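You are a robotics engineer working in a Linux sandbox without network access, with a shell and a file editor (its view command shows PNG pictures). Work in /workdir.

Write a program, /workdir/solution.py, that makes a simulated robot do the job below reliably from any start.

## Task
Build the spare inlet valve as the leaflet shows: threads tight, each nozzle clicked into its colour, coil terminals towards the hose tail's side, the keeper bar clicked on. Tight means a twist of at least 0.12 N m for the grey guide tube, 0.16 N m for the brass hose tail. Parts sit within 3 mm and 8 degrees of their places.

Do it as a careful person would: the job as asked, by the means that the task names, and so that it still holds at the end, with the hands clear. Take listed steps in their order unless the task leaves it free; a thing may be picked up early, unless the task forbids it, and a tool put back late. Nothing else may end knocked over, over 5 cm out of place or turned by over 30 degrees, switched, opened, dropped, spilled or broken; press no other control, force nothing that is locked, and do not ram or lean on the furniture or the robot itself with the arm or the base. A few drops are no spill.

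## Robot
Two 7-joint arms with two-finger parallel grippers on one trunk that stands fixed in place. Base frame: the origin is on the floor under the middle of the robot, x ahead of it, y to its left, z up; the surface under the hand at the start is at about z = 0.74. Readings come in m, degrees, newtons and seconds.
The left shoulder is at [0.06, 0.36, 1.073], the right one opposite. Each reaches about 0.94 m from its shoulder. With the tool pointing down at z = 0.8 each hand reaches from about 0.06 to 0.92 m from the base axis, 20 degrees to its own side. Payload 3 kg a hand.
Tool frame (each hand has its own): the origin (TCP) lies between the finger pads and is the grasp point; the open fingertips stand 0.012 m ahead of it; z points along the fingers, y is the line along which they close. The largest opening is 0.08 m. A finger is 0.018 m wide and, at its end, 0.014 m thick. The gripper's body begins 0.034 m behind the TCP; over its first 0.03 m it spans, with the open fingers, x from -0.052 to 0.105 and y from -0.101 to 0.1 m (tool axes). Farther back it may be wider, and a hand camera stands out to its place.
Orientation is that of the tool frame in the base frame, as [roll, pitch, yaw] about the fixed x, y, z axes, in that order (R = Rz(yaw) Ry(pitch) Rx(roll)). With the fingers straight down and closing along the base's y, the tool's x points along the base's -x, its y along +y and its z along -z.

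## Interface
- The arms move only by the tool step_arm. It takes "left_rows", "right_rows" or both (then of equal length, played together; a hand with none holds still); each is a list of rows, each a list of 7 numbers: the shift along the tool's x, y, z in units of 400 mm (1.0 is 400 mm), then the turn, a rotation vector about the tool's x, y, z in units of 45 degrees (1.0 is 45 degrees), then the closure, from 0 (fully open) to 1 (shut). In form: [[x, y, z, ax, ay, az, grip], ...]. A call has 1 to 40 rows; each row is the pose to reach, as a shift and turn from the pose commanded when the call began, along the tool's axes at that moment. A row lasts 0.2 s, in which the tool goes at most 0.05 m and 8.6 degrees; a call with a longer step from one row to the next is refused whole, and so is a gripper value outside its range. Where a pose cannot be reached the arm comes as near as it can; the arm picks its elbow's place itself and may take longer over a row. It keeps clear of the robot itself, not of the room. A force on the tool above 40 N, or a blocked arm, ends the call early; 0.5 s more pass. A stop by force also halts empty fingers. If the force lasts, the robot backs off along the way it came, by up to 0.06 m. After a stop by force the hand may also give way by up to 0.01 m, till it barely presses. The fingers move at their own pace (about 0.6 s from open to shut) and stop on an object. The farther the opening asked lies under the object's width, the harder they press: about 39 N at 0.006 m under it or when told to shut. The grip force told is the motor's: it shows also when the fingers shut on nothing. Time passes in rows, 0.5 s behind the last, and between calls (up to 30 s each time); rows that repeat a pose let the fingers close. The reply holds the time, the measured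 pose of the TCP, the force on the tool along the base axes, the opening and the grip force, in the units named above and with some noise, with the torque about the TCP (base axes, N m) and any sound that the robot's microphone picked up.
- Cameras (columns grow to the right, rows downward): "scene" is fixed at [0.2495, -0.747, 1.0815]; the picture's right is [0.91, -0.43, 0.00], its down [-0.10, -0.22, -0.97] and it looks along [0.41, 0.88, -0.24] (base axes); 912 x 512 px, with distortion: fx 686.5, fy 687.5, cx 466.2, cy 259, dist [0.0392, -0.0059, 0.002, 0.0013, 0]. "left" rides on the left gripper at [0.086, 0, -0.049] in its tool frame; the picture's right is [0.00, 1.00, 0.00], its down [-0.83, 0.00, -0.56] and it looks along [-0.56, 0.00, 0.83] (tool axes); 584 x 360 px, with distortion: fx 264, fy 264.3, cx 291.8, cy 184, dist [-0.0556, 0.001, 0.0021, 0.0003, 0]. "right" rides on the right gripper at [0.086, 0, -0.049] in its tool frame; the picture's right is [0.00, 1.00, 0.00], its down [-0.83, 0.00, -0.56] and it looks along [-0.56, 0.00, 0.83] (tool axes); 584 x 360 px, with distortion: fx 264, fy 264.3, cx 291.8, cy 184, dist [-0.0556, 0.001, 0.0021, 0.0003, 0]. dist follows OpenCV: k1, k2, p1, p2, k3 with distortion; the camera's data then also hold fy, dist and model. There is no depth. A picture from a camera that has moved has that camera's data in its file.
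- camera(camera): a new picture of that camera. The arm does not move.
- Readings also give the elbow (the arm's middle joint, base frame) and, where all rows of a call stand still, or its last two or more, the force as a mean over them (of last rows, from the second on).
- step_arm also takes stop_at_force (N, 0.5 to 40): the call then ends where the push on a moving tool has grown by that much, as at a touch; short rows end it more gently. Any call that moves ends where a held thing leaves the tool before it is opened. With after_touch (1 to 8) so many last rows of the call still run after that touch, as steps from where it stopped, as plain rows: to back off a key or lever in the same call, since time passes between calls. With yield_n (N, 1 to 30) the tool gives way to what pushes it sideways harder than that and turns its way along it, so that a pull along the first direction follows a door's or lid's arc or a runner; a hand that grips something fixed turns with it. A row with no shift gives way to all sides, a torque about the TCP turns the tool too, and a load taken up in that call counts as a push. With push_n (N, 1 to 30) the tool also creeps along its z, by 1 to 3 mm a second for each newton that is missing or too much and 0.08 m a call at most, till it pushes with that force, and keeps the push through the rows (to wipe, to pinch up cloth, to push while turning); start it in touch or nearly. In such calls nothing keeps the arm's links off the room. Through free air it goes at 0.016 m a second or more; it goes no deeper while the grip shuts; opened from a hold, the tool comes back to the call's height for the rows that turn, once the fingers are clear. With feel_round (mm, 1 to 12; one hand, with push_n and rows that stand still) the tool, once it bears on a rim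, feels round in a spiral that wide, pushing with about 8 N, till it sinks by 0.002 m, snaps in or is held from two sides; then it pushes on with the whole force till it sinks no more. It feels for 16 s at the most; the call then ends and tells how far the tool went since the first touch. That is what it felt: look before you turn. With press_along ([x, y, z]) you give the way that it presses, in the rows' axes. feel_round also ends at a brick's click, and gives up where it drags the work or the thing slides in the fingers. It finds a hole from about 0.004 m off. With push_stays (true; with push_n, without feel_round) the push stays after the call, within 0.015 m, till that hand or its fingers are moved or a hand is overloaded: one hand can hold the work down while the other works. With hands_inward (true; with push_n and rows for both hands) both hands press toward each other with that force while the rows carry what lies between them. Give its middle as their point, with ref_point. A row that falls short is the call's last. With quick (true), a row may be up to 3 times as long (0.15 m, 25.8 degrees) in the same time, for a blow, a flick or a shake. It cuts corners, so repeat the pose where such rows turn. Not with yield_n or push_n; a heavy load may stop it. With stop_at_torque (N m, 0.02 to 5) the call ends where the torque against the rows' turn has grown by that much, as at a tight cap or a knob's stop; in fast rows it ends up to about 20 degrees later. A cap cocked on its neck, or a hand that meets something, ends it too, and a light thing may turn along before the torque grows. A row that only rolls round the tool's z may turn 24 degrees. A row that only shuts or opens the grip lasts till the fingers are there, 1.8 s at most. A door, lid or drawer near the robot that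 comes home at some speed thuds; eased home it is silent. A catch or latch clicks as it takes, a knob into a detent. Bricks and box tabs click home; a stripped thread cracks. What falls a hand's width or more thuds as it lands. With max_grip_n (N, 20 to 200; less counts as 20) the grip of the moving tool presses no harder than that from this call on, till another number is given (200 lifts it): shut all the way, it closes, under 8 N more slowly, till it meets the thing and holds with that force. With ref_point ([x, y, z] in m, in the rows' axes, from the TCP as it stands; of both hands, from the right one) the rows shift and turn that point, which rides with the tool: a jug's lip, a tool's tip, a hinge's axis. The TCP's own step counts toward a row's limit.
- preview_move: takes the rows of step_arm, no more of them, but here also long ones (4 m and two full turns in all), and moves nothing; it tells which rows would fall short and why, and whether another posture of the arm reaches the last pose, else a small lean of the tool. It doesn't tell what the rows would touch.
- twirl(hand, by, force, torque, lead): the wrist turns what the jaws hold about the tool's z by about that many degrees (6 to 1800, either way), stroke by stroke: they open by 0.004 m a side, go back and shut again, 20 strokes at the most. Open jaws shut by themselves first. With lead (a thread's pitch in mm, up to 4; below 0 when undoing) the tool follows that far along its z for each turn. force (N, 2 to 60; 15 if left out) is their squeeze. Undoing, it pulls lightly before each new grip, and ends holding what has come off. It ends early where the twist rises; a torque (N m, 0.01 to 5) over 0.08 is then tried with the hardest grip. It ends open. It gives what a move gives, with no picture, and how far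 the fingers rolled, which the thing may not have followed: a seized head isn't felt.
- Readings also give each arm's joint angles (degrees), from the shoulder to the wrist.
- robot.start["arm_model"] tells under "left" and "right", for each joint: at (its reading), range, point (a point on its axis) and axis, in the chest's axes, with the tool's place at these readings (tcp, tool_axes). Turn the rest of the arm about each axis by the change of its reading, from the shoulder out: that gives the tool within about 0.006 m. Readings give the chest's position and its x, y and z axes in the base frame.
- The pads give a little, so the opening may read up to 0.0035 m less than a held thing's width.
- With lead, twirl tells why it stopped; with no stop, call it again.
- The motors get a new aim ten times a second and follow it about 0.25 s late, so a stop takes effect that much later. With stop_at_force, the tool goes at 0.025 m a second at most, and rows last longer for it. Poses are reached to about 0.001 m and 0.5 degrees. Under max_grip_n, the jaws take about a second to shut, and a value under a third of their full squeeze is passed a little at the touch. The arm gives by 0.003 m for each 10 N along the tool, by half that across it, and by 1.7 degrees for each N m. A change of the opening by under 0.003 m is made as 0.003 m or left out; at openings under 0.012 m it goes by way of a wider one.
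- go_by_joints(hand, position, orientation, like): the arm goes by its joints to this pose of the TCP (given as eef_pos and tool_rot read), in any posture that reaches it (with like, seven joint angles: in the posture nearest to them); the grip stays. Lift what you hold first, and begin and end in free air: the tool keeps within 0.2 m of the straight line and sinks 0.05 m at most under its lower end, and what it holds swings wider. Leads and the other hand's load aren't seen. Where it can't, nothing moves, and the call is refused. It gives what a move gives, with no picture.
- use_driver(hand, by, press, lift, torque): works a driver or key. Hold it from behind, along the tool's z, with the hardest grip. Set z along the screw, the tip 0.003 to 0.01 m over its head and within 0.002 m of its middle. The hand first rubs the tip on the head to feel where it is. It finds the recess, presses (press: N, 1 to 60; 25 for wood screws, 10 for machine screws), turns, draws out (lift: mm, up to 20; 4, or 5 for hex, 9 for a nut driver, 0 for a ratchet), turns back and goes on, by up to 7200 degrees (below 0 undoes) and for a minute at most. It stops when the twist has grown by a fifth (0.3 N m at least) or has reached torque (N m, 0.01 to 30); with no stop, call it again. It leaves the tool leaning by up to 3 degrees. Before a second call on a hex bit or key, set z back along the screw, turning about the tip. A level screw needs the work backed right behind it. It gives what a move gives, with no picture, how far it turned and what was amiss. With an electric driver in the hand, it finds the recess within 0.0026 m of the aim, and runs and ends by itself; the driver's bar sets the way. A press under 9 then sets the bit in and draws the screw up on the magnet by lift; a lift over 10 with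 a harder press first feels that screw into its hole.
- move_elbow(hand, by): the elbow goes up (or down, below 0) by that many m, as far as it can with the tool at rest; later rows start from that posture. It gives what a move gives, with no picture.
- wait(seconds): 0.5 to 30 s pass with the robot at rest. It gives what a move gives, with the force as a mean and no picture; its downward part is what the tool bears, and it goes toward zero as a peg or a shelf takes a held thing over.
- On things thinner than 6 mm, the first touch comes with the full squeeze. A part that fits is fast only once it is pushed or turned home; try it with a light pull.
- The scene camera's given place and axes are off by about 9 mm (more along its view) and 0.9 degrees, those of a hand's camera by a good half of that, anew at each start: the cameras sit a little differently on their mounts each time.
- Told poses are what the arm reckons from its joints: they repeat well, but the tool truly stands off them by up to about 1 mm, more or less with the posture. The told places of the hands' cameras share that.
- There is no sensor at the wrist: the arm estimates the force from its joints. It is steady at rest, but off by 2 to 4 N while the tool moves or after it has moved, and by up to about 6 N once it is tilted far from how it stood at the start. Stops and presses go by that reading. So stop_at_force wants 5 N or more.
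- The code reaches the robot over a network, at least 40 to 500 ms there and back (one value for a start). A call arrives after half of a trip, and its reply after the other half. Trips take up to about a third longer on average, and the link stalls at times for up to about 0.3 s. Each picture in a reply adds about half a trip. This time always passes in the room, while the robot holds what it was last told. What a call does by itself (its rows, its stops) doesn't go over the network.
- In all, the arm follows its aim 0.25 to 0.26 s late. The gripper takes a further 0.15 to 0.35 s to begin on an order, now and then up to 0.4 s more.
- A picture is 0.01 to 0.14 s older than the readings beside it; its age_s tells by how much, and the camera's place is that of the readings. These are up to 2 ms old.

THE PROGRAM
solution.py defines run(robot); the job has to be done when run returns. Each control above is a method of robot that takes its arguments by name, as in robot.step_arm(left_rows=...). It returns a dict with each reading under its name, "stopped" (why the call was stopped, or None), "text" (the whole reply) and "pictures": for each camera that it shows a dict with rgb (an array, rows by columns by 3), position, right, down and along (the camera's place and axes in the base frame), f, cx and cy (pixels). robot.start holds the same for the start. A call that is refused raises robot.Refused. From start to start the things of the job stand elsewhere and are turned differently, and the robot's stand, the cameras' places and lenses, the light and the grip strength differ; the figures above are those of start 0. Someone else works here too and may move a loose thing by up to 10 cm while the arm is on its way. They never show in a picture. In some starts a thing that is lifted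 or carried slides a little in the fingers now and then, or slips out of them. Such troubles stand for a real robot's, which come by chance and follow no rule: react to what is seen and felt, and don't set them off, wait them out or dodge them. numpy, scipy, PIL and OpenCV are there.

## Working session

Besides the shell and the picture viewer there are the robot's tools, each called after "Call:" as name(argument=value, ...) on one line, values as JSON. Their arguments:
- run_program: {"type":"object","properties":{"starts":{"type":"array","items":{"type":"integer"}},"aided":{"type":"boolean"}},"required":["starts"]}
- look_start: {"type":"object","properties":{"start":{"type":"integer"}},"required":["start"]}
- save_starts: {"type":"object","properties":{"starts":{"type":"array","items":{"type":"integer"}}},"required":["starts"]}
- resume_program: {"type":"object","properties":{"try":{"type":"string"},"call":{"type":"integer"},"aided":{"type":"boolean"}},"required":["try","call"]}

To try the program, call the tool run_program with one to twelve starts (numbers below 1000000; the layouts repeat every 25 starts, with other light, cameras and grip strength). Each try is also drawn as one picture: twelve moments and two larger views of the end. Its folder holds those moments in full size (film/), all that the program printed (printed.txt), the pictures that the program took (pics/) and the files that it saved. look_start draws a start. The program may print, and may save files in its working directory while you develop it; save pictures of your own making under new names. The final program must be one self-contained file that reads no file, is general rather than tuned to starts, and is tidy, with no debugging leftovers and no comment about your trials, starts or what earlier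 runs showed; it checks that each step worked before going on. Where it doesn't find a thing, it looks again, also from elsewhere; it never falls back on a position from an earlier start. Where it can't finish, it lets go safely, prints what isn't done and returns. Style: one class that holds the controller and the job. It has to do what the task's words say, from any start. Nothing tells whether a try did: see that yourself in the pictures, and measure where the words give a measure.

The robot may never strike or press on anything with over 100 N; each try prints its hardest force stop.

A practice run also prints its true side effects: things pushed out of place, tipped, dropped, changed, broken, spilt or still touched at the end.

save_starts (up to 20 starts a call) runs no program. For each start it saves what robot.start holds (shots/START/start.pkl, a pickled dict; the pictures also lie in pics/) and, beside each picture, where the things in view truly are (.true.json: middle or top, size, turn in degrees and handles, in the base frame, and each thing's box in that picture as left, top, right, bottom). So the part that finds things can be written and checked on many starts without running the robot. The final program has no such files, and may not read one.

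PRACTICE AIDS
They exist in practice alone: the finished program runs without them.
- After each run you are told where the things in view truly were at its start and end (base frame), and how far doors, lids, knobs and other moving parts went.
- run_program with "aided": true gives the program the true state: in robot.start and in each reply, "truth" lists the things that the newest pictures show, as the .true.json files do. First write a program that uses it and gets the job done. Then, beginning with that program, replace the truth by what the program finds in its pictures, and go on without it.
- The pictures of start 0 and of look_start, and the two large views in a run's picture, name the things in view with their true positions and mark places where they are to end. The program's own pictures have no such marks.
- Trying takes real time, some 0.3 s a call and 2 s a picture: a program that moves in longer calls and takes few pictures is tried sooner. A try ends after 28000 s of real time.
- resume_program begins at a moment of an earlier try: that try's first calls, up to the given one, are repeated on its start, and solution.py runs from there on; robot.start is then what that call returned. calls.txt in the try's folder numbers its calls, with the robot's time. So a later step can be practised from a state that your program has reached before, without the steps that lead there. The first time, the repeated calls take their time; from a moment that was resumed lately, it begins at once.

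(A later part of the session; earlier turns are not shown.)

```bash
cd /workdir && cat dev/p2.py
```

```text
# ---------------------------------------------------------------- reach and room

SHOULDER = np.array([60, 360, 1073])
HAND = [block((-27, 27), (-103, 103), (-50, -33)), block((-33, 33), (-103, 103), (-105, -50)),
        block((-54, -25), (-25, 25), (-95, -48)), block((25, 66), (-15, 15), (-100, -52)),
        block((66, 107), (-22, 22), (-85, -39)), block((-48, 48), (-48, 48), (-260, -105))]
HAND_SKIN, LEAFLET_SKIN = skin_of(HAND, 9), skin_of(LEAFLET, 9)
BODY_SKIN, BOARD_SKIN = skin_of(BODY), skin_of([BOARD])
FIXED_SKIN = np.vstack([skin_of(FIXTURES),
                        BOARD_SKIN[((BOARD_SKIN == BOARD.low) | (BOARD_SKIN == BOARD.high))[:, :2].any(1)]])
PAD = 2.2
SPINS = np.array([turn(Z, degrees) for degrees in range(0, 360, 15)])
FINE_SPINS = np.array([*SPINS, *(turn(Z, half + more) for half in (0, 180) for more in (-10, -5, 5, 10))])
LEANS = np.array([0, -5, 5, -10, 10, -15, 15, -22, 22, -30, 30])
ATTITUDES = np.array([turn(Z, yaw) @ turn(Y, pitch) @ turn(X, roll) @ DOWN for yaw in range(0, 360, 10)
                      for pitch in (0, -8, 8, *range(-35, -14, 4), *range(15, 36, 4)) for roll in (0, -7, 7, -14, 14)])


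def across(vectors, axes):
    """The unit vectors at right angles to the axes that come nearest to the vectors."""
    return unit(vectors - (vectors * axes).sum(-1, keepdims=True) * axes)


def posture(hand, tools):
    """For each tool pose, roughly: the span from shoulder to wrist, the wrist's bend and its roll from mid-range."""
    tools = np.asarray(tools)
    forearm = flange = tools[..., :3, 3] - 207 * tools[..., :3, 2] - SHOULDER * [1, SIDE[hand], 1]
    for _ in range(3):
        wrist = flange - 88 * across(forearm, tools[..., :3, 2])
        span = norm(wrist, axis=-1, keepdims=True)
        cosine = np.minimum((span ** 2 + 393 ** 2 - 327 ** 2) / (2 * 393 * span), 1)
        forearm = cosine * unit(wrist) + np.sqrt(1 - cosine ** 2) * across(-Z, unit(wrist))
    x, y, z = np.moveaxis((forearm[..., None] * tools[..., :3, :3]).sum(-2), -1, 0)
    roll = wrapped(45 - SIDE[hand] * np.degrees(np.arctan2(y, -x)))
    return span[..., 0], np.degrees(np.arccos(np.clip(z, -1, 1))), roll


def strain(hand, tools):
    """For each tool pose, a cost that grows near the arm's limits and is infinite beyond them."""
    span, bend, roll = posture(hand, tools)
    excess = np.maximum([(span - 690) / 12, (32 - bend) / 10, (abs(roll) - 90) / 35], 0)
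    return np.where((span < 715) & (bend > 14) & (abs(roll) < 150), (excess ** 2).sum(0), np.inf)


def gap_to(points, shape, tool):
    """The least gap, up to 10 mm, between the points and a shape that rides on the tool."""
    local = (points - tool[:3, 3]) @ tool[:3, :3]
    local = local[local[:, 2] < 22]
    least = 10
    for solid in shape:
        near = local[(abs(local[:, 0] - (solid.low[0] + solid.high[0]) / 2) < (solid.high[0] - solid.low[0]) / 2 + 10)
                     & (local[:, 2] < solid.high[2] + 10)]
        least = distance([solid], near).min(initial=least)
    return least


def crowding(tool, opening, points, board):
    """A cost that grows as the gripper comes near the points or the ground, and is infinite where it touches."""
    shape = fingers(opening) + HAND
    if headroom(carry(tool, corners_of(shape)), board) < 0.4:
        return np.inf
    gap = gap_to(points, shape, tool)
    return max(6 - gap, 0) ** 2 / 4 if gap > 1 else np.inf


def grasps(heights, pitches, spins):
    """Tool poses in a part's frame that close square to its axis, each with a cost.

    At pitch 0 the tool comes from the part's top; at 90 from its side, with the camera towards the foot.
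    """
    poses = [spins @ shift(z=height) @ turn(Y, -pitch) @ DOWN @ shift(z=-PAD)
             for height in heights for pitch in pitches]
    return np.concatenate(poses), np.repeat(np.arange(len(heights)), len(pitches) * len(spins)) * 1.0


def leaning(hand, point, degrees):
    """The turn that leans an upright tool at the point back towards its shoulder."""
    return turn(unit(np.cross(point - SHOULDER * [1, SIDE[hand], 1], Z)), degrees)


def rough_grasps(part):
    """Tool poses in a part's frame that close on it any way round, each with a cost."""
    attitudes, poses, costs = turn(Z, bearing(part.pose[:3, 2])) @ ATTITUDES, [], []
    for share, aside in itertools.product(np.linspace(0, 1, 9), (0, -4, 4, -8, 8)):
        spot = carry(part.pose, share * part.kind.length * Z)
        tools = inv(part.pose) @ shift(*spot) @ attitudes @ shift(aside, 0, -PAD)
        askew = np.degrees(np.arcsin(np.minimum(abs(tools[:, 2, 1]), 1)))
        poses.append(tools)
        costs.append(np.minimum(askew, 95 - askew) / 6 + abs(aside) / 4 + abs(share - 0.5) * 4)
    return np.concatenate(poses), np.concatenate(costs)


def bite(kind, grasp):
    """The width of the part between the pads, the middle of that width and the length on which both pads bear."""
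    local = carry(inv(grasp), kind.skin)
    local = local[(abs(local[:, 0]) < 9) & (local[:, 2] > -6) & (local[:, 2] < 12)]
    if not len(local):
        return 0, 0, 0
    ys = local[:, 1]
    bearing_on = [local[(edge < 0.6) & (local[:, 2] < 9.6), ::2] for edge in (ys - ys.min(), ys.max() - ys)]
    return np.ptp(ys), (ys.min() + ys.max()) / 2, min(norm(np.ptp(spots, axis=0)) if len(spots) else 0
                                                      for spots in bearing_on)


def fits_part(kind, grasp, width):
    """Whether the gripper touches nothing of the part but its grip."""
    return gap_to(kind.skin, fingers(width + 4) + HAND, grasp) > 1.1


def slant(tools):
    """The angle between each tool's axis and straight down."""
    return np.degrees(np.arccos(np.clip(-tools[..., 2, 2], -1, 1)))


def corners_of(shape):
    return np.vstack([solid.corners for solid in shape])


def lowest(shape, pose):
    return carry(pose, corners_of(shape))[:, 2].min()


def meeting_attitude(giver, giving, taking):
    """How to turn a part so that the two grasps on it face each other, each leaning in from its own side."""
    apart = unit(giving[:3, 2] - taking[:3, 2])
    down = across(giving[:3, 2] + taking[:3, 2] + (giving[:3, 0] + taking[:3, 0]) / 4, apart)
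    attitude = np.eye(4)
    inward = -SIDE[giver] * Y
    attitude[:3, :3] = np.transpose([inward, -Z, np.cross(inward, -Z)]) @ [apart, down, np.cross(apart, down)]
    return attitude


def glide(hand, start, end, pace, turning=8):
    """Poses from start to end, at most a pace apart, that roll the way round which the last joint allows."""
    swing = unit(np.cross(start[:3, 2], end[:3, 2])) * angle(start[:3, 2], end[:3, 2])
    rest = bearing((inv(turn(swing) @ start) @ end)[:3, 0])
    ways = []
    for roll in sorted((rest, rest - 360, rest + 360), key=abs):
        count = int(max(norm(end[:3, 3] - start[:3, 3]) / pace, np.hypot(norm(swing), roll) / turning)) + 1
        ways.append([nudged(start @ turn(Z, share * roll), share * np.r_[end[:3, 3] - start[:3, 3], swing])
                     for share in np.arange(1, count + 1) / count])
        if abs(np.diff(posture(hand, [start] + ways[-1])[2])).max() < 120:
            return ways[-1]
    return ways[0]


def thinned(poses, pace):
    """As few of the poses as keep each step within the pace and 8 degrees."""
    kept = [poses[0]]
    for pose, following in zip(poses[1:], poses[2:]):
        step = offset(kept[-1], following)
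        if norm(step[:3]) > pace or norm(step[3:]) > 8.2:
            kept.append(pose)
    return kept + [poses[-1]]


def cells_of(points):
    return tuple(np.clip((points[..., k] - low) / 2, 0, 649).astype(int) for k, low in enumerate((100, -650)))


def relief(points, margin):
    """A map of the heights that keep a margin from the table and from the points on it."""
    heights = np.full((650, 650), points[:, 2].min(), np.float32)
    np.maximum.at(heights, cells_of(points), points[:, 2])
    return cv2.dilate(heights, cv2.getStructuringElement(cv2.MORPH_ELLIPSE, (margin + 1, margin + 1))) + margin


def lifts(heights, poses, skin):
    """How far each pose has to rise for a skin that rides on it to clear the map of heights."""
    clouds = (carry(np.float32(pose), skin) for pose in poses)
    return np.array([(heights[cells_of(points)] - points[:, 2]).max() for points in clouds])


def gripper_skin(opening):
    return np.float32(np.vstack([skin_of(fingers(opening), 5), HAND_SKIN]))


def risk(board, points):
    """How bad a fall from each point would be: worse from higher up and near the table's edge."""
    x, _, z = carry(inv(board), points).T
    return np.maximum(z + 11, 0) * (1 + 3 * np.exp((TABLE_EDGE - x) / 60))


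def course(hand, start, goal, heights, skin, board, hug):
    """Poses over the heights from above the start to above the goal, on the lowest of some bowed ways."""
    straight = np.array([start] + glide(hand, start, goal, 4, 2))
    shares = np.linspace(0, np.pi, len(straight))[:, None]
    aside, best = np.cross(Z, goal[:3, 3] - start[:3, 3]), (np.inf, straight)
    for bow, wave in itertools.product((0, 0.12, -0.12, 0.25, -0.25, 0.4, -0.4), (0, 0.12, -0.12) if hug else [0]):
        poses = straight.copy()
        poses[:, :3, 3] += (bow * np.sin(shares) + wave * np.sin(2 * shares)) * aside
        way = np.r_[0, np.cumsum(np.maximum(norm(np.diff(poses[:, :2, 3], axis=0), axis=1), 2))]
        rise = lifts(heights, poses, skin)
        rise[[0, -1]] = np.maximum(rise[[0, -1]], 0)
        levels = poses[:, 2, 3] + (rise if hug else np.maximum(rise, 0))
        poses[:, 2, 3] = (levels - np.maximum(abs(way - way[:, None]) - 4, 0)).max(1)
        cost = way[-1] * ((risk(board, poses[:, :3, 3]) + 2 * np.minimum(strain(hand, poses), 200)).mean() + 10)
        best = min(best, (cost, poses), key=lambda option: option[0])
    return list(best[1])
```

```bash
cd /workdir && sed -n 1,380p dev/p3.py
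```

```text
# ---------------------------------------------------------------- the job

def seats_of(kinds, x, ys, entry, rest, home):
    """Places in the valve, with the heights of a part's foot: clear above it, first resting, and home."""
    return [Record(kind=kind, x=x, y=y, entry=entry, rest=rest, home=home, done=False, checked=False, faults=0)
            for kind, y in zip(kinds, ys)]


def station(hand, x, y, z, yaw):
    """A pose with the tool down, given for the left hand and mirrored for the right."""
    return shift(x, SIDE[hand] * y, z) @ turn(Z, SIDE[hand] * yaw) @ DOWN


TIGHT = {TAIL.name: 0.16, TUBE.name: 0.12}
CLICKING = [kind.name for kind in (*NOZZLES, BAR)]
PEEKS = [shift(0, 40, -50), shift(0, -40, -50), shift(0, 40, -95)]
RETREAT = 70
SURVEY = [(520, 220, 990, 0), (720, 260, 970, 0), (660, 400, 970, -90), (660, 130, 950, -90)]
SEARCHES = [[(770, 330, 920, 0), (800, 230, 920, 70), (620, 300, 920, 50), (690, 100, 920, 20), (520, 90, 920, -20)],
            [(790, 450, 900, -60), (560, 450, 900, -50), (500, 330, 900, 30), (580, 220, 900, -130),
             (770, 170, 900, -70), (610, 60, 890, -45), (680, 200, 890, -100)]]


class ValveBuilder:
    """Controls both arms and their cameras, and builds the valve."""

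    def __init__(self, robot):
        self.robot, self.reading = robot, robot.start
        self.aim = {hand: self.tool(hand) for hand in SIDE}
        self.opening = {hand: self.width(hand) for hand in SIDE}
        self.held = dict.fromkeys(SIDE)
        self.cameras = {}
        for hand in SIDE:
            told = inv(self.tool(hand)) @ camera_pose(robot.start["pictures"][hand])
            self.cameras[hand] = Record(told=told, mount=told.copy(), white=None)
        self.board = self.body = self.leaflet = None
        self.parts, self.steps, self.misses = [], [], []

    # ------------------------------------------------------------ arms

    def tool(self, hand):
        pose = shift(*1000 * np.asarray(self.reading[hand + "_eef_pos"]))
        pose[:3, :3] = Rotation.from_euler("xyz", self.reading[hand + "_tool_rot"], degrees=True).as_matrix()
        return pose

    def width(self, hand):
        return 1000 * self.reading[hand + "_gripper_width"]

    def push(self, hand):
        return norm(self.reading[hand + "_contact_force"])

    def play(self, paths, **options):
        """Runs each hand through its list of poses. Returns why that stopped early, or None."""
        count = max(map(len, paths.values()))
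        for first in range(0, count, 40):
            rows = {}
            for hand, path in paths.items():
                poses = (path + path[-1:] * count)[first:min(first + 40, count)]
                steps = [offset(np.eye(4), inv(self.aim[hand]) @ pose) for pose in poses]
                closure = float(np.clip(1 - self.opening[hand] / 80, 0, 1))
                rows[hand + "_rows"] = [[*step[:3] / 400, *step[3:] / 45, closure] for step in steps]
                self.aim[hand] = poses[-1]
            self.reading = self.robot.step_arm(**rows, **options)
            for hand in paths:
                miss = offset(self.aim[hand], self.tool(hand))
                if self.reading["stopped"] or "push_n" in options or norm(miss) > 2.5 and self.push(hand) < 6:
                    self.aim[hand] = self.tool(hand)
                elif self.push(hand) < 6:
                    self.aim[hand] = nudged(self.aim[hand], 0.3 * miss)
            for hand, hold in self.held.items():
                if hold and (self.width(hand) < 2.5 or not hold.rough and abs(self.width(hand) - hold.width) > 3):
                    raise RuntimeError(f"the {hold.part.kind.name} slipped in the {hand} hand")
            if self.reading["stopped"]:
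                return self.reading["stopped"]
        return None

    def follow(self, hand, poses):
        """Goes through the poses in free air."""
        stopped = self.play({hand: poses})
        if not stopped and norm(offset(self.tool(hand), poses[-1])) > 2.5:
            stopped = self.play({hand: glide(hand, self.aim[hand], poses[-1], 10)})
        if stopped or norm(offset(self.tool(hand), poses[-1])) > 8:
            raise RuntimeError(f"the {hand} hand did not get where it was sent ({stopped})")

    def move(self, hand, goal, pace=20):
        self.follow(hand, glide(hand, self.aim[hand], goal, pace) + [goal])

    def feel(self, hand, goal, force=6, pace=2):
        """Goes straight to the goal, or till it touches something. Returns how far short it stopped."""
        self.play({hand: glide(hand, self.aim[hand], goal, pace)}, stop_at_force=force)
        return norm(goal[:3, 3] - self.tool(hand)[:3, 3])

    def grip(self, hand, opening):
        self.opening[hand] = opening
        if self.play({hand: [self.aim[hand]]}):
            self.play({hand: [self.aim[hand]]})

    def clutter(self, but=None):
        """Points on all that is known on the table and not in a hand."""
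        gone = [id(but)] + [id(hold.part) for hold in self.held.values() if hold]
        return np.vstack([carry(self.board, FIXED_SKIN), carry(self.body, BODY_SKIN), carry(self.leaflet, LEAFLET_SKIN)]
                         + [carry(part.pose, part.kind.skin) for part in self.parts if id(part) not in gone])

    def heights(self, margin):
        return relief(np.vstack([self.clutter(), carry(self.board, BOARD_SKIN)]), margin)

    def travel(self, hand, goal):
        """Goes over the things on the table to a pose. A part is carried low and slowly, so that it can't fall far."""
        hold, start = self.held[hand], self.aim[hand]
        skin = gripper_skin(max(self.opening[hand], self.width(hand)))
        if hold:
            skin = np.vstack([skin, carry(inv(hold.grasp), hold.part.kind.skin[::3])], dtype=np.float32)
            heights, pace = self.heights(6) + 4, 14
        else:
            heights, pace = np.maximum(self.heights(14), self.board[2, 3] + 70), 40
        way = thinned(course(hand, start, goal, heights, skin, self.board, hug=bool(hold)), pace)
        self.follow(hand, glide(hand, start, way[0], pace) + way + glide(hand, way[-1], goal, min(pace / 2, 11)) + [goal])

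    def twisted(self, hand):
        """How far the arm's two rolling joints have strayed from the posture with the elbow up."""
        return abs(np.array(self.reading[hand + "_joint angles"])[[2, 4]]).max()

    def park(self, hand):
        """Takes an empty hand out of the way, with its elbow up."""
        goal = station(hand, 480, 470, 960, 0)
        if norm(offset(self.aim[hand], goal)) > 10:
            self.travel(hand, goal)
        if self.twisted(hand) > 30:
            self.reading = self.robot.go_by_joints(hand=hand, position=list(goal[:3, 3] / 1000),
                                                   orientation=[180, 0, 180], like=[-15, -10, 0, 148, 0, 42, -15])
            self.aim[hand] = self.tool(hand)

    # ------------------------------------------------------------ seeing

    def look(self, hand):
        picture, camera, tool = self.robot.camera(camera=hand)["pictures"][hand], self.cameras[hand], self.tool(hand)
        tool[:3, :3] = camera_pose(picture)[:3, :3] @ camera.told[:3, :3].T
        rgb, lens = straightened(picture)
        if camera.white is None:
            camera.white = table_colour(rgb)
        return Record(hand=hand, tool=tool, mount=camera.mount, lens=lens, rgb=rgb, opening=self.width(hand),
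                      smooth=cv2.GaussianBlur(rgb, (0, 0), 0.5), bits=colour_bits(rgb, camera.white), white=camera.white)

    def things(self, but=None):
        """The shape and pose of everything known on the table."""
        fixed = [(BODY, self.body), (LEAFLET, self.leaflet)] + [([solid], self.board) for solid in FIXTURES]
        return fixed + [(part.kind.shape, part.pose) for part in self.parts if part is not but]

    def obstacles(self, point, but):
        """Points on everything that a gripper near the point could touch."""
        points = self.clutter(but)
        reach = norm(points[:, :2] - point[:2], axis=1)
        return points[(reach < 70) | ((reach < 200) & (points[:, 2] > point[2] - 25))]

    def sweep(self):
        """Wide pictures of the table from both hands."""
        views, aside = [], 20 * np.sin(len(self.misses) * np.array([1, 2, 0, 3]))
        self.opening = dict.fromkeys(SIDE, 80)
        for place in SURVEY:
            goals = {hand: station(hand, *place + aside) for hand in SIDE}
            if self.play({hand: glide(hand, self.aim[hand], goal, 45) + [goal] * 2 for hand, goal in goals.items()}):
                raise RuntimeError("the arms were stopped while looking round")
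            views += [self.look(hand) for hand in SIDE]
        return views

    def tour(self, hand, tools):
        """Pictures from one hand at some poses, each moved where needed to be within reach and clear of things."""
        self.park(OTHER[hand])
        self.opening[hand], views = 80, []
        for tool in tools:
            while np.isinf(strain(hand, tool)) and tool[0, 3] > 500:
                tool = shift(-8, 8 * np.sign(SIDE[hand] * SHOULDER[1] - tool[1, 3])) @ tool
            self.travel(hand, shift(z=max(lifts(self.heights(14), [tool], gripper_skin(80))[0], 0)) @ tool)
            views.append(self.look(hand))
        return views

    def valve_views(self, hand):
        return self.tour(hand, [self.body @ station(hand, x, y, 129, yaw)
                                for x, y, yaw in ((-25, 0, -80), (-45, -20, 0), (-25, -20, 60))])

    def survey(self):
        """Finds the valve, calibrates both cameras on it and finds the parts."""
        for camera in self.cameras.values():
            camera.mount[:] = camera.told
        views = self.sweep()
        board = rough_board(views, 751)
        if board is None:
            raise RuntimeError("the work board was not found")
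        boards = {hand: calibrate_on_mat([view for view in views if view.hand == hand], board) for hand in SIDE}
        self.board = self.body = boards["left"]
        self.leaflet = find_leaflet(views, self.board)
        if self.leaflet is None:
            self.leaflet = self.board @ shift(125, 0, -11) @ turn(Y, LEAFLET_LEAN)
        for hand in ("right", "left"):
            wide = [view for view in views if view.hand == hand][-1]
            views += self.valve_views(hand)
            boards[hand], support = calibrate_on_body([wide] + views[-3:], boards[hand])
            if DBG: print("body", hand, boards[hand][:3, 3], support)
        if norm(offset(boards["left"], boards["right"])) > 3:
            raise RuntimeError("the two cameras disagree on the valve body's place")
        self.board = self.body = nudged(boards["left"], offset(boards["left"], boards["right"]) / 2)
        self.steps = [seats_of([STRAINER], INLET_X, [0], 46, 22, 22), seats_of([TAIL], INLET_X, [0], 60, 29, 23.3),
                      seats_of([PLUNGER] * 4, 0, ROW, 46, 28, 28), seats_of([TUBE] * 4, 0, ROW, 66, 28.5, 24.3),
                      seats_of(port_nozzles(views, self.body), PORT_X, ROW, 45, 31, 25.5),
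                      seats_of([COIL] * 4, 0, ROW, 91, 39.3, 39.3), seats_of([BAR], 0, [0], 91, 71, 69.5)]
        self.take_stock(views)

    def missing(self):
        """The names of the parts that the valve needs and that have not been found."""
        needed = Counter(seat.kind.name for step in self.steps for seat in step)
        return list(needed - Counter(part.kind.name for part in self.parts))

    def take_stock(self, views):
        """Finds the loose parts in the pictures, and looks from more places while one is missing."""
        for places in [[]] + SEARCHES:
            for hand in SIDE if places else []:
                views = views + self.tour(hand, [station(hand, *place) for place in places])
            self.parts = [part for part in self.parts if part.seat]
            self.parts += find_parts(views, self.things(), self.board)
            if DBG: print("missing", self.missing())
            if not self.missing():
                return

    def viewpoint(self, hand, part, hover):
        """A pose from which the camera sees the part from another side than it does from the hover pose."""
        middle, mount = middle_of(part.kind, part.pose), self.cameras[hand].mount
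        points, things, best = self.obstacles(middle, part), self.things(part), (np.inf, hover @ shift(0, 40, -40))
        for lean, spin, gap in itertools.product((0, 15, 30), SPINS, (100, 62)):
            tool = shift(*middle) @ leaning(hand, middle, lean) @ spin @ DOWN @ shift(z=-gap)
            eyes = [(pose @ mount)[:3, 3] for pose in (tool, hover)]
            cost = strain(hand, tool) + lean / 10 + (max(45 - angle(eyes[0] - middle, eyes[1] - middle), 0) / 10) ** 2
            cost += abs(posture(hand, tool)[2] - posture(hand, hover)[2]) / 60 + abs(gap - 62) / 20
            if part.kind is COIL:
                cost += min(abs(bearing(-carry(inv(part.pose), eye))) / 20 for eye in eyes) ** 2
            if cost < best[0]:
                cost += crowding(shift(z=-15) @ tool, self.opening[hand], points, self.board)
                best = min(best, (cost + 8 * hidden_share(part, things, eyes[0]), tool), key=lambda option: option[0])
        return best[1]

    def inspect(self, hand, part, hover):
        """Measures a loose part's pose from close by, and ends at the hover pose."""
        views, kind, middle = [], part.kind, middle_of(part.kind, part.pose)
        for tool in (self.viewpoint(hand, part, hover), hover):
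            self.travel(hand, tool)
            views.append(self.look(hand))
        things = self.things(part)
        found = identify([kind], middle, [window(view, things, middle, kind.colour) for view in views],
                         things, self.board, [part.pose])
        if found is None:
            raise RuntimeError(f"the {kind.name} is not where it was")
        if DBG: print("inspect", found.share, found.support, offset(part.pose, found.pose), [label_vote(view, found.pose) for view in views if kind is COIL])
        part.pose = found.pose
        if kind is COIL and sum(label_vote(view, part.pose) for view in views) < -0.1:
            part.pose = part.pose @ COIL_OVER

    def measure_body(self):
        """Measures the body anew, since it has play in its cradle. Returns the pictures taken."""
        hand = min(SIDE, key=lambda hand: norm(self.aim[hand][:2, 3] - self.body[:2, 3]))
        views = self.valve_views(hand)
        sights, doubt = sights_of(views, self.things()[1:]), [3, 3, 0.01, 1e-3, 1e-3, 2]
        body, support = max((refine(BODY, self.body, sights, doubt, (*wide, 2.5, 2, 1.5, 1.5, 1.5))
                             for wide in ((), (9, 7, 6, 5, 4, 3))), key=lambda fit: fit[1])
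        if DBG: print("review body", offset(self.body, body)[[0, 1, 5]], support)
        if support < 0.28:
            raise RuntimeError("the valve body has left its place")
        for part in self.parts:
            if part.seat:
                part.pose = body @ inv(self.body) @ part.pose
        self.body = body
        return views

    def review(self, seats):
        """Looks at the parts in these seats. One that is off its place is set right, one that is gone is sought."""
        views = self.measure_body()
        for part in [part for part in self.parts if any(part.seat is seat for seat in seats)]:
            kind, seat, sights = part.kind, part.seat, sights_of(views, self.things(part))
            pose, support = refine([solid for solid in kind.shape if seat.home + solid.high[2] > 36], part.pose,
                                   sights, [1, 1, 2, 3, 3, 8 if kind is COIL else 1], (4, 3, 2.5, 2, 1.5, 1.5))
            share, miss = share_shown(kind.shape, part.pose, kind.colour, sights), offset(part.pose, pose)
            if DBG: print(kind.name[:4], miss, share, support, [round(float(label_vote(view, pose)), 2) for view in views if kind is COIL])
            if share < 0.2 or share < 0.6 and support < 0.3:
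                seat.done, part.seat = False, None
            elif norm(miss[:3]) > 2.8 or abs(miss[5]) > 6:
                seat.faults += 1
                seat.done = seat.faults > 2
                part.pose = part.pose if seat.done or kind.name in TIGHT else pose
            seat.checked = seat.done
        if gone := [seat for seat in seats if not any(part.seat is seat for part in self.parts)]:
            raise RuntimeError(f"a {gone[0].kind.name} is not in its seat")

    # ------------------------------------------------------------ planning

    def try_grasp(self, hand, part, grasp, points, rough):
        """A hold on a part near the grasp, with the best opening and clear of the ground, or None."""
        width, middle, _ = bite(part.kind, grasp)
        if not 0 < width < 62 or abs(middle) > 0.6 and not rough:
            return None
        best = Record(cost=np.inf)
        for slack, drag, price in [(10, 0, 0), (5, 0, 2)] + [(26, 8, 1), (26, -8, 1)] * (part.kind is BAR):
            tool = part.pose @ grasp @ shift(y=middle + drag)
            short = max(0.6 - headroom(carry(tool, corners_of(fingers(width + slack))), self.board), 0) / -tool[2, 2]
            if short < 9 and price < best.cost:
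                cost = price + (short / 4) ** 2 + crowding(tool @ shift(z=-short), width + slack, points, self.board)
                if cost < best.cost:
                    best = Record(hand=hand, part=part, grasp=grasp @ shift(0, middle, -short), width=width,
                                  slack=slack, drag=drag, rough=rough, cost=cost, giver=None)
        if np.isfinite(best.cost):
            final, _, length = bite(part.kind, best.grasp)
            if final > width - 0.7 and length > 1.5 and fits_part(part.kind, best.grasp, width):
                best.cost += max(5 - length, 0) / 2
                return best
        return None

    def picks(self, part, rough=False):
        """The holds on a loose part, cheapest first: by its top if it stands, else by its foot, or any rough one."""
        kind, tilt, middle = part.kind, tilt_of(part.pose), middle_of(part.kind, part.pose)
        first = turn(Z, bearing(part.pose[2, :3]) if tilt > 5 and (tilt > 45 or kind is not COIL) else 0)
        points, holds = self.obstacles(middle, part), []
        for hand in SIDE:
            if rough:
                poses, costs = rough_grasps(part)
            elif tilt < 45:
                poses, costs = grasps([kind.top], LEANS, first @ SPINS)
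                costs += slant(poses) / 8
            else:
                poses, costs = grasps(kind.foot, LEANS + tilt, first @ FINE_SPINS)
            tools = part.pose @ poses
            costs += np.where(slant(tools) < 38, slant(tools) / 12, np.inf) + 6 * abs(tools[:, 2, 1])
            costs += strain(hand, tools) + abs(posture(hand, tools)[2] - posture(hand, self.aim[hand])[2]) / 100
            costs += norm(self.aim[hand][:3, 3] - middle) / 250
            for miss in self.misses:
                alike = np.exp(-norm(tools[:, :3, :3] - miss[:3, :3], axis=(1, 2)) ** 2 / 0.2)
                costs += (norm(tools[:, :3, 3] - miss[:3, 3], axis=1) < 15) * (2 + 8 * alike)
            least, ranks = np.inf, np.linspace(0, 1, 9000, endpoint=False) ** 2 * np.isfinite(costs).sum()
            for k in np.argsort(costs)[np.unique(np.int32(ranks))]:
                if costs[k] >= least + (10 if tilt < 45 and not rough else 1.5):
                    break
                if hold := self.try_grasp(hand, part, poses[k], points, rough):
                    hold.cost += costs[k]
                    least = min(least, hold.cost)
                    holds.append(hold)
        return sorted(holds, key=lambda hold: hold.cost)

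    def setting(self, hold, poses, points):
        """The cost of the best of some poses in which to let go of a held part, and that pose."""
        tools = np.array(poses) @ hold.grasp
        costs = strain(hold.hand, tools) + abs(posture(hold.hand, tools)[2] - 45) / 200
        best = np.inf, None
        for k in np.argsort(costs):
            if costs[k] < best[0]:
                cost = costs[k] + crowding(tools[k], hold.width + 7, points, self.board)
                best = (cost, poses[k]) if cost < best[0] else best
        return best

    def seat_poses(self, seat):
        return [self.body @ shift(seat.x, seat.y, seat.home) @ turn(Z, degrees) for degrees in seat.kind.turns]

    def spare_poses(self, part, upright):
        """Poses on the freest spot of the mat that both hands reach: upright, or lying with the top away."""
        spots = carry(self.board, [(x, y, 0) for x in range(-135, 80, 10) for y in range(-270, 280, 10)])
        points = self.clutter(part)
        free = KDTree(points[points[:, 2] > self.board[2, 3] + 1, :2]).query(spots[:, :2])[0]
        reach = np.hypot(spots[:, 0] - SHOULDER[0], abs(spots[:, 1]) + SHOULDER[1])
        spot = spots[np.argmax(np.minimum(free, 55) - np.maximum(reach - 760, 0) - reach / 100)]
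        if upright:
            return list(shift(*spot) @ SPINS)
        lying = turn(Z, -bearing(part.pose[:3, 2])) @ shift(*-middle_of(part.kind, part.pose)) @ part.pose
        lying = shift(z=1 - lowest(part.kind.shape, lying)) @ lying
        return [shift(*spot) @ turn(Z, yaw) @ lying for yaw in range(-60, 61, 15)]

    def best_route(self, holds, poses, price, seat=None):
        """The cheapest of some holds on a part, together with one of the poses to set it in."""
        best = Record(cost=np.inf)
        points = self.obstacles(poses[0][:3, 3], holds[0].part) if holds else None
        for hold in holds:
            if price + hold.cost < best.cost:
                cost, pose = self.setting(hold, poses, points)
                if price + hold.cost + cost < best.cost:
```

```bash
cd /workdir && sed -n 380,750p dev/p3.py
```

```text
                if price + hold.cost + cost < best.cost:
                    best = Record(cost=price + hold.cost + cost, hold=hold, pose=pose, seat=seat)
        return best

    def takes(self, pick):
        """The holds by which the other hand can take a part over by its top, cheapest first."""
        kind, hand, holds = pick.part.kind, OTHER[pick.hand], []
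        giver = carry(pick.grasp, np.vstack([skin_of(fingers(pick.width + 4)), HAND_SKIN]))
        first = turn(Z, bearing(pick.grasp[:3, 1]) + 90)
        for grasp in grasps([kind.top], LEANS[:-2], first @ SPINS[np.r_[-6:7]])[0]:
            width, middle, _ = bite(kind, grasp)
            if (abs(middle) < 0.6 and gap_to(giver, HAND, grasp) > 6 and fits_part(kind, grasp, width)
                    and gap_to(giver, fingers(width + 10), grasp) > 1.9):
                meeting = shift(self.board[0, 3] - 90, 0, self.board[2, 3] + 70)
                meeting = meeting @ meeting_attitude(pick.hand, pick.grasp, grasp)
                cost = (pick.cost + strain(pick.hand, meeting @ pick.grasp) + strain(hand, meeting @ grasp)
                        + slant(grasp) / 8 + angle(grasp[:3, 1], -pick.grasp[:3, 1]) / 30)
                holds.append(Record(hand=hand, part=pick.part, grasp=grasp, width=width, slack=10, drag=0,
                                    rough=False, cost=cost, giver=pick))
        return sorted(holds, key=lambda hold: hold.cost)

    def meeting(self, take):
        """The pose for a part, low and well within the table, in which one hand passes it to the other."""
        pick = take.giver
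        giving = [pick.grasp @ shift(z=-back) for back in (0, RETREAT / 2, RETREAT)]
        taking = [take.grasp @ pose for pose in [np.eye(4), shift(z=-28), *PEEKS]]
        skin = np.vstack([take.part.kind.skin[::3]] + [carry(tool, gripper_skin(pick.width + 8)) for tool in giving]
                         + [carry(tool, gripper_skin(take.width + 20)) for tool in taking], dtype=np.float32)[::2]
        attitude = meeting_attitude(pick.hand, pick.grasp, take.grasp)
        poses = np.array([self.board @ shift(x, y) @ turn(X, tip) @ attitude for x in range(-120, 81, 20)
                          for y in range(-210, 211, 30) for tip in (-15, 0, 15)])
        poses[:, 2, 3] += lifts(self.heights(12), poses, skin)
        costs = risk(self.board, poses[:, :3, 3]) + norm(poses[:, :3, 3] - self.aim[pick.hand][:3, 3], axis=1) / 20
        for hand, tools in ((pick.hand, giving), (take.hand, taking)):
            costs += 10 * sum(strain(hand, poses @ tool) for tool in tools)
        return poses[costs.argmin()]

    def route(self, part, seat):
        """The best hold on a part with the pose to bring it to: its seat, or else a better place. Or None."""
        upright = tilt_of(part.pose) < 45
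        holds = self.picks(part)
        if not upright:
            holds = sorted((hold for pick in holds[:4] for hold in self.takes(pick)), key=lambda hold: hold.cost)
        routes = []
        if seat and (upright or part.kind is not COIL):
            routes.append(self.best_route(holds, self.seat_poses(seat), 0, seat))
        if part.kind not in NOZZLES and part.kind is not BAR:
            routes.append(self.best_route(holds, self.spare_poses(part, True), 12 + 20 * part.moves if upright else 6))
        if min((route.cost for route in routes), default=np.inf) > 16:
            routes.append(self.best_route(self.picks(part, rough=True), self.spare_poses(part, upright),
                                          12 + 20 * part.moves))
        return min(routes, key=lambda route: route.cost)

    # ------------------------------------------------------------ handling

    def close_on(self, hold):
        self.grip(hold.hand, 0)
        width = self.width(hold.hand)
        if not max(3, 0 if hold.rough else hold.width - 4) < width < hold.width + 2.5:
            raise RuntimeError(f"the {hold.hand} hand missed the {hold.part.kind.name}")
        self.held[hold.hand], hold.width = hold, width

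    def let_go(self, hand):
        self.held[hand] = None
        self.grip(hand, min(self.width(hand) + 8, 80))

    def reach_for(self, hold, pose):
        """Goes from near by to a grasp on a part in a pose, and closes the fingers."""
        goal = pose @ hold.grasp @ shift(y=hold.drag)
        self.opening[hold.hand] = hold.width + hold.slack
        self.move(hold.hand, goal @ shift(z=-28), pace=15)
        if self.feel(hold.hand, goal, force=8, pace=4) > 2.5:
            raise RuntimeError(f"the {hold.hand} hand met something on its way to the {hold.part.kind.name}")
        self.close_on(hold)

    def hand_over(self, take):
        pick, kind = take.giver, take.part.kind
        self.travel(pick.hand, self.meeting(take) @ pick.grasp)
        pose = self.tool(pick.hand) @ inv(pick.grasp)
        self.opening[take.hand] = take.width + take.slack + 10
        self.travel(take.hand, pose @ take.grasp @ PEEKS[2])
        views = []
        for peek in PEEKS[:2]:
            self.move(take.hand, pose @ take.grasp @ peek, pace=30)
            views.append(self.look(take.hand))
        jaws = fingers(self.width(pick.hand)), self.tool(pick.hand)
        found, share = locate(kind, pose, views, [jaws], [range(-6, 7, 3), range(-3, 10, 3), (-10, 0, 10)],
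                              [2, 1, 2, 4, 8, 4], jaws[1])
        if DBG: print("handover", pose[:3, 3], offset(inv(jaws[1]) @ pose, inv(jaws[1]) @ found), share, locate.support)
        if share < 0.35:
            raise RuntimeError(f"the {kind.name} has shifted in the {pick.hand} hand")
        self.reach_for(take, found)
        self.let_go(pick.hand)
        self.move(pick.hand, self.aim[pick.hand] @ shift(z=-RETREAT), pace=18)
        self.park(pick.hand)

    def set_down(self, hand, pose):
        hold = self.held[hand]
        self.travel(hand, shift(z=12) @ pose @ hold.grasp)
        self.feel(hand, shift(z=-5) @ pose @ hold.grasp)
        self.let_go(hand)
        hold.part.pose = pose
        hold.part.moves += 1

    def foot(self, hand):
        """How high the held part's foot is in the valve."""
        return (inv(self.body) @ self.tool(hand) @ inv(self.held[hand].grasp))[2, 3]

    def feel_round(self, hand):
        down = self.tool(hand)[:3, :3].T @ -Z
        self.play({hand: [self.aim[hand]] * 3}, push_n=8, feel_round=4, press_along=list(down))

    def click(self, hand, seat):
        """Presses down harder and harder, holding the line, till the catch takes. Returns whether the part is home."""
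        spot, clicked = self.tool(hand)[:3, 3], False
        for _ in range(16):
            back = spot - self.tool(hand)[:3, 3]
            stopped = self.play({hand: [shift(*0.7 * back[:2], -1.5) @ self.aim[hand]]})
            clicked = "snap" in self.reading["text"] or "click" in self.reading["text"]
            if clicked or stopped or self.push(hand) > 31 or self.foot(hand) < seat.home - 6:
                break
        self.play({hand: glide(hand, self.aim[hand], self.tool(hand), 4)})
        if DBG: print("click", clicked, self.foot(hand) - seat.home)
        return clicked or self.foot(hand) < seat.home + 2.7

    def look_at_held(self, hand, play):
        """Corrects the grasp where the picture shows the part off it by more than the play."""
        hold, view = self.held[hand], self.look(hand)
        pose, share = locate(hold.part.kind, view.tool @ inv(hold.grasp), [view], self.things(hold.part),
                             [[0], np.arange(-5, 13, 2.5), [0]], [0.7, 0.2, 2, 0.3, 3, 0.3], view.tool)
        slip = offset(inv(hold.grasp), inv(view.tool) @ pose)
        if DBG: print("in hand", slip, share, locate.support)
        if share < 0.35:
            raise RuntimeError(f"the {hold.part.kind.name} has shifted in the {hand} hand")
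        plays = play * np.array([1, 1, 1 if slip[2] > 0 else 2.5, 3, 3, 3])
        hold.grasp = inv(nudged(inv(hold.grasp), slip * (abs(slip) > plays)))

    def lower(self, hand, seat):
        """Lowers the held part into its seat, feeling for that if it bears on the rim. Returns whether it went in."""
        self.feel(hand, shift(z=seat.home - 6 - self.foot(hand)) @ self.aim[hand])
        if DBG: print("foot", self.foot(hand) - seat.rest)
        if self.foot(hand) > seat.rest + 2.2:
            self.feel_round(hand)
            self.feel(hand, shift(z=seat.home - 6 - self.foot(hand)) @ self.aim[hand])
            if DBG: print("foot", self.foot(hand) - seat.rest)
        return (seat.home - 4.5 < self.foot(hand) < seat.rest + 2.5
                and (seat.kind.name not in CLICKING or self.click(hand, seat)))

    def insert(self, hand, seat, pose):
        hold, lift = self.held[hand], shift(z=seat.entry - seat.home)
        self.travel(hand, lift @ pose @ hold.grasp)
        for play in (1.4, 0, 0):
            self.look_at_held(hand, play)
            self.move(hand, lift @ pose @ hold.grasp, pace=10)
            if self.lower(hand, seat):
                self.let_go(hand)
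                hold.part.pose, hold.part.seat, seat.done = pose, seat, seat.kind.name not in TIGHT
                return
            self.move(hand, shift(z=seat.entry - self.foot(hand)) @ self.aim[hand], pace=5)
        raise RuntimeError(f"the {seat.kind.name} did not go into its seat")

    def reseat(self, part):
        """Grips a part that is in its seat but not home, sets it straight and presses it down. It is never pulled."""
        pose = min(self.seat_poses(part.seat), key=lambda pose: norm(offset(pose, part.pose)))
        holds = [hold for hold in self.picks(part) if not hold.drag]
        if not holds:
            raise RuntimeError(f"the {part.kind.name} cannot be reached in its seat")
        hold, hand = holds[0], holds[0].hand
        self.park(OTHER[hand])
        self.opening[hand] = hold.width + hold.slack
        self.travel(hand, part.pose @ hold.grasp @ shift(z=-40))
        self.reach_for(hold, part.pose)
        try:
            self.feel(hand, shift(z=part.pose[2, 3] - pose[2, 3]) @ pose @ hold.grasp, force=12)
            part.seat.done = self.lower(hand, part.seat)
        finally:
            self.let_go(hand)
        part.pose = pose

    def strokes(self, hand, part):
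        """The first grasp and the angle of the best strokes by which the hand can turn a part clockwise."""
        points, best = self.obstacles(part.pose[:3, 3], part), Record(cost=np.inf)
        for pitch in LEANS[:-2]:
            poses, costs = grasps([part.kind.top], [pitch], SPINS[::-1])
            width = bite(part.kind, poses[0])[0]
            costs += strain(hand, part.pose @ poses)
            costs += [np.isfinite(cost) and crowding(part.pose @ pose, width + 9, points, self.board)
                      for cost, pose in zip(costs, poses)]
            for start, count in itertools.product(range(24), range(4, 13)):
                cost = costs[np.arange(start, start + count + 1) % 24].mean() + abs(pitch) / 5 + 30 / count
                if cost < best.cost:
                    best = Record(cost=cost, hand=hand, grasp=poses[start], width=width, angle=15 * count)
        return best

    def roll(self, hand, grasp, spins, opening):
        """Sets the fingers to an opening, then turns the hand clockwise about the axis of the part in the grasp."""
        self.opening[hand] = opening
        axis = self.aim[hand] @ (DOWN if slant(grasp) < 1 else inv(grasp))
        if stopped := self.play({hand: [axis @ turn(Z, -spin) @ inv(axis) @ self.aim[hand] for spin in spins]}):
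            raise RuntimeError(f"the {hand} hand was stopped while screwing ({stopped})")

    def twist(self, hand, run):
        """Turns the part a little farther, and returns the twist that the wrist is rid of as the fingers open."""
        self.roll(hand, run.grasp, [0, 5, 8, 10, 11, 12], 0)
        loaded = self.reading[hand + "_torque"][2]
        self.grip(hand, run.width + 9)
        return loaded - self.reading[hand + "_torque"][2]

    def screw(self, part):
        """Runs a part down its thread, stroke by stroke, until it twice takes the twist that counts as tight."""
        run = min((self.strokes(hand, part) for hand in SIDE),
                  key=lambda run: run.cost + norm(self.aim[run.hand][:3, 3] - part.pose[:3, 3]) / 200)
        if np.isinf(run.cost):
            raise RuntimeError(f"there is no room to turn the {part.kind.name}")
        hand, depth, proofs = run.hand, part.seat.rest - part.seat.home, 0
        if DBG: print("strokes", hand, run.angle, slant(run.grasp))
        self.park(OTHER[hand])
        self.opening[hand] = run.width + 9
        self.travel(hand, shift(z=depth) @ part.pose @ run.grasp)
        spins = np.linspace(0, run.angle, int(run.angle / (23 if slant(run.grasp) < 1 else 8)) + 2)
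        for turned in range(run.angle, 2600, run.angle):
            self.roll(hand, run.grasp, spins, 0)
            self.roll(hand, run.grasp, -spins, run.width + 9)
            left = depth - turned / 215
            start = shift(z=max(left, 0)) @ part.pose @ run.grasp
            self.move(hand, start, pace=10)
            if DBG and 0 <= left < 2.6: print("loose", turned, np.array([self.twist(hand, run) for _ in range(2)])); self.move(hand, start, pace=10)
            if left < 0:
                twists = [self.twist(hand, run) for _ in range(3)]
                if DBG: print("twist", turned, np.array(twists))
                proofs += sum(twist >= TIGHT[part.kind.name] for twist in twists)
                if proofs >= 2:
                    part.seat.done = True
                    return
                self.move(hand, start, pace=10)
        raise RuntimeError(f"the {part.kind.name} does not get tight")

    def choose(self, seats):
        """The route of the loose part that is easiest to fit next, and its seat."""
        options = [(part, seat) for seat in seats for part in self.parts if not part.seat and part.kind is seat.kind
                   and (seat is seats[0] or part.kind in NOZZLES)]
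        if not options:
            raise RuntimeError(f"no {seats[0].kind.name} was found")
        best, goal = Record(cost=np.inf), None
        for part, seat in sorted(options, key=lambda option: tilt_of(option[0].pose) > 45):
            route = self.route(part, seat)
            if route.cost < best.cost:
                best, goal = route, seat
            if best.cost < 8:
                break
        if goal is None:
            raise RuntimeError(f"the {options[0][0].kind.name} cannot be reached")
        return best, goal

    def transfer(self, route, seat):
        """Looks at a route's part from close by, plans anew, and moves it into the seat or to a better place."""
        pick = route.hold.giver or route.hold
        part, hover = pick.part, pick.part.pose @ pick.grasp @ shift(0, pick.drag, -40)
        self.misses.append(part.pose @ pick.grasp)
        self.park(OTHER[pick.hand])
        if self.twisted(pick.hand) > 42:
            self.park(pick.hand)
        self.opening[pick.hand] = min(pick.width + 24, 80)
        self.inspect(pick.hand, part, hover)
        self.misses.pop()
        route = self.route(part, seat)
        if np.isinf(route.cost):
            raise RuntimeError(f"the {part.kind.name} cannot be reached")
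        pick = route.hold.giver or route.hold
        if DBG: print("route", part.kind.name, part.pose[:3, 3], tilt_of(part.pose), route.cost, pick.hand, "rough" * pick.rough, "handover" * bool(route.hold.giver), "seat" * bool(route.seat))
        self.park(OTHER[pick.hand])
        self.misses.append(part.pose @ pick.grasp)
        hover = part.pose @ pick.grasp @ shift(0, pick.drag, -40)
        if norm(offset(self.aim[pick.hand], hover)) > 15:
            self.opening[pick.hand] = pick.width + pick.slack
            self.travel(pick.hand, hover)
        self.reach_for(pick, part.pose)
        if route.hold.giver:
            self.hand_over(route.hold)
        self.misses.pop()
        if route.seat:
            self.insert(route.hold.hand, route.seat, route.pose)
        else:
            self.set_down(route.hold.hand, route.pose)

    def advance(self, seats):
        """Does the next thing towards filling the seats."""
        if not any(part.seat is seat for part in self.parts for seat in seats):
            self.transfer(*self.choose(seats))
        for part in self.parts:
            if part.seat and not part.seat.done:
                if part.kind.name in TIGHT:
                    self.screw(part)
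                else:
                    self.reseat(part)

    def make_room(self):
        """Fetches the parts from behind the valve that a hand reaches only by leaning over it, while it is low."""
        for part in self.parts:
            middle = middle_of(part.kind, part.pose)
            x, y, _ = carry(inv(self.body), middle)
            if (not part.seat and part.kind is not STRAINER and part.kind is not TAIL and x > 60 and abs(y) < 130
                    and all(np.isinf(strain(hand, shift(*middle) @ DOWN)) for hand in SIDE)):
                route = self.route(part, None)
                if np.isfinite(route.cost):
                    self.transfer(route, None)

    def clear_hands(self):
        """Takes both hands out of the way. A part that is still held is put down on the mat first."""
        for hand, hold in self.held.items():
            if hold and (self.width(hand) < 2.5 or self.held[OTHER[hand]] and not hold.giver):
                self.held[hand] = None
            elif hold:
                hold.rough = True
        for hand in sorted(SIDE, key=lambda hand: bool(self.held[hand])):
            if hold := self.held[hand]:
                poses = self.spare_poses(hold.part, bool(hold.giver) or tilt_of(hold.part.pose) < 45)
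                pose = self.setting(hold, poses, self.obstacles(poses[0][:3, 3], hold.part))[1]
                try:
                    self.set_down(hand, poses[0] if pose is None else pose)
                except RuntimeError:
                    self.held[hand] = None
                    self.feel(hand, shift(z=-100) @ self.aim[hand])
                    self.let_go(hand)
            elif self.opening[hand] == 0:
                self.let_go(hand)
            if self.aim[hand][2, 3] < 900:
                self.feel(hand, self.aim[hand] @ shift(z=-35), force=20, pace=5)
            if self.leaflet is not None:
                self.park(hand)

    def assemble(self):
        """Takes the leaflet's steps in their order, and looks at each before the next."""
        self.make_room()
        for step in self.steps:
            for _ in range(24):
                if seats := [seat for seat in step if not seat.done]:
                    self.advance(seats)
                elif not all(seat.checked for seat in step):
                    self.review(step)
            if not all(seat.checked for seat in step):
                raise RuntimeError(f"a {step[0].kind.name} could not be brought to its seat")

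    def build(self):
        """Does the job. After a mishap it clears the hands, looks at everything again and goes on."""
        for attempt in range(16):
            try:
                if attempt:
                    self.clear_hands()
                if not self.steps:
                    self.survey()
                elif attempt:
                    self.measure_body()
                    self.take_stock(self.sweep())
                self.assemble()
                break
            except (RuntimeError, ValueError, cv2.error, self.robot.Refused) as mishap:
                print(f"Mishap: {mishap}.")
                if DBG: self.mishap()
        with contextlib.suppress(RuntimeError, self.robot.Refused):
            self.clear_hands()
        left = Counter(seat.kind.name for step in self.steps for seat in step if not seat.checked or seat.faults > 2)
        print(f"Not done: {dict(left) or 'all of it'}." if left or not self.steps else "The valve is built.")


def run(robot):
    ValveBuilder(robot).build()
```

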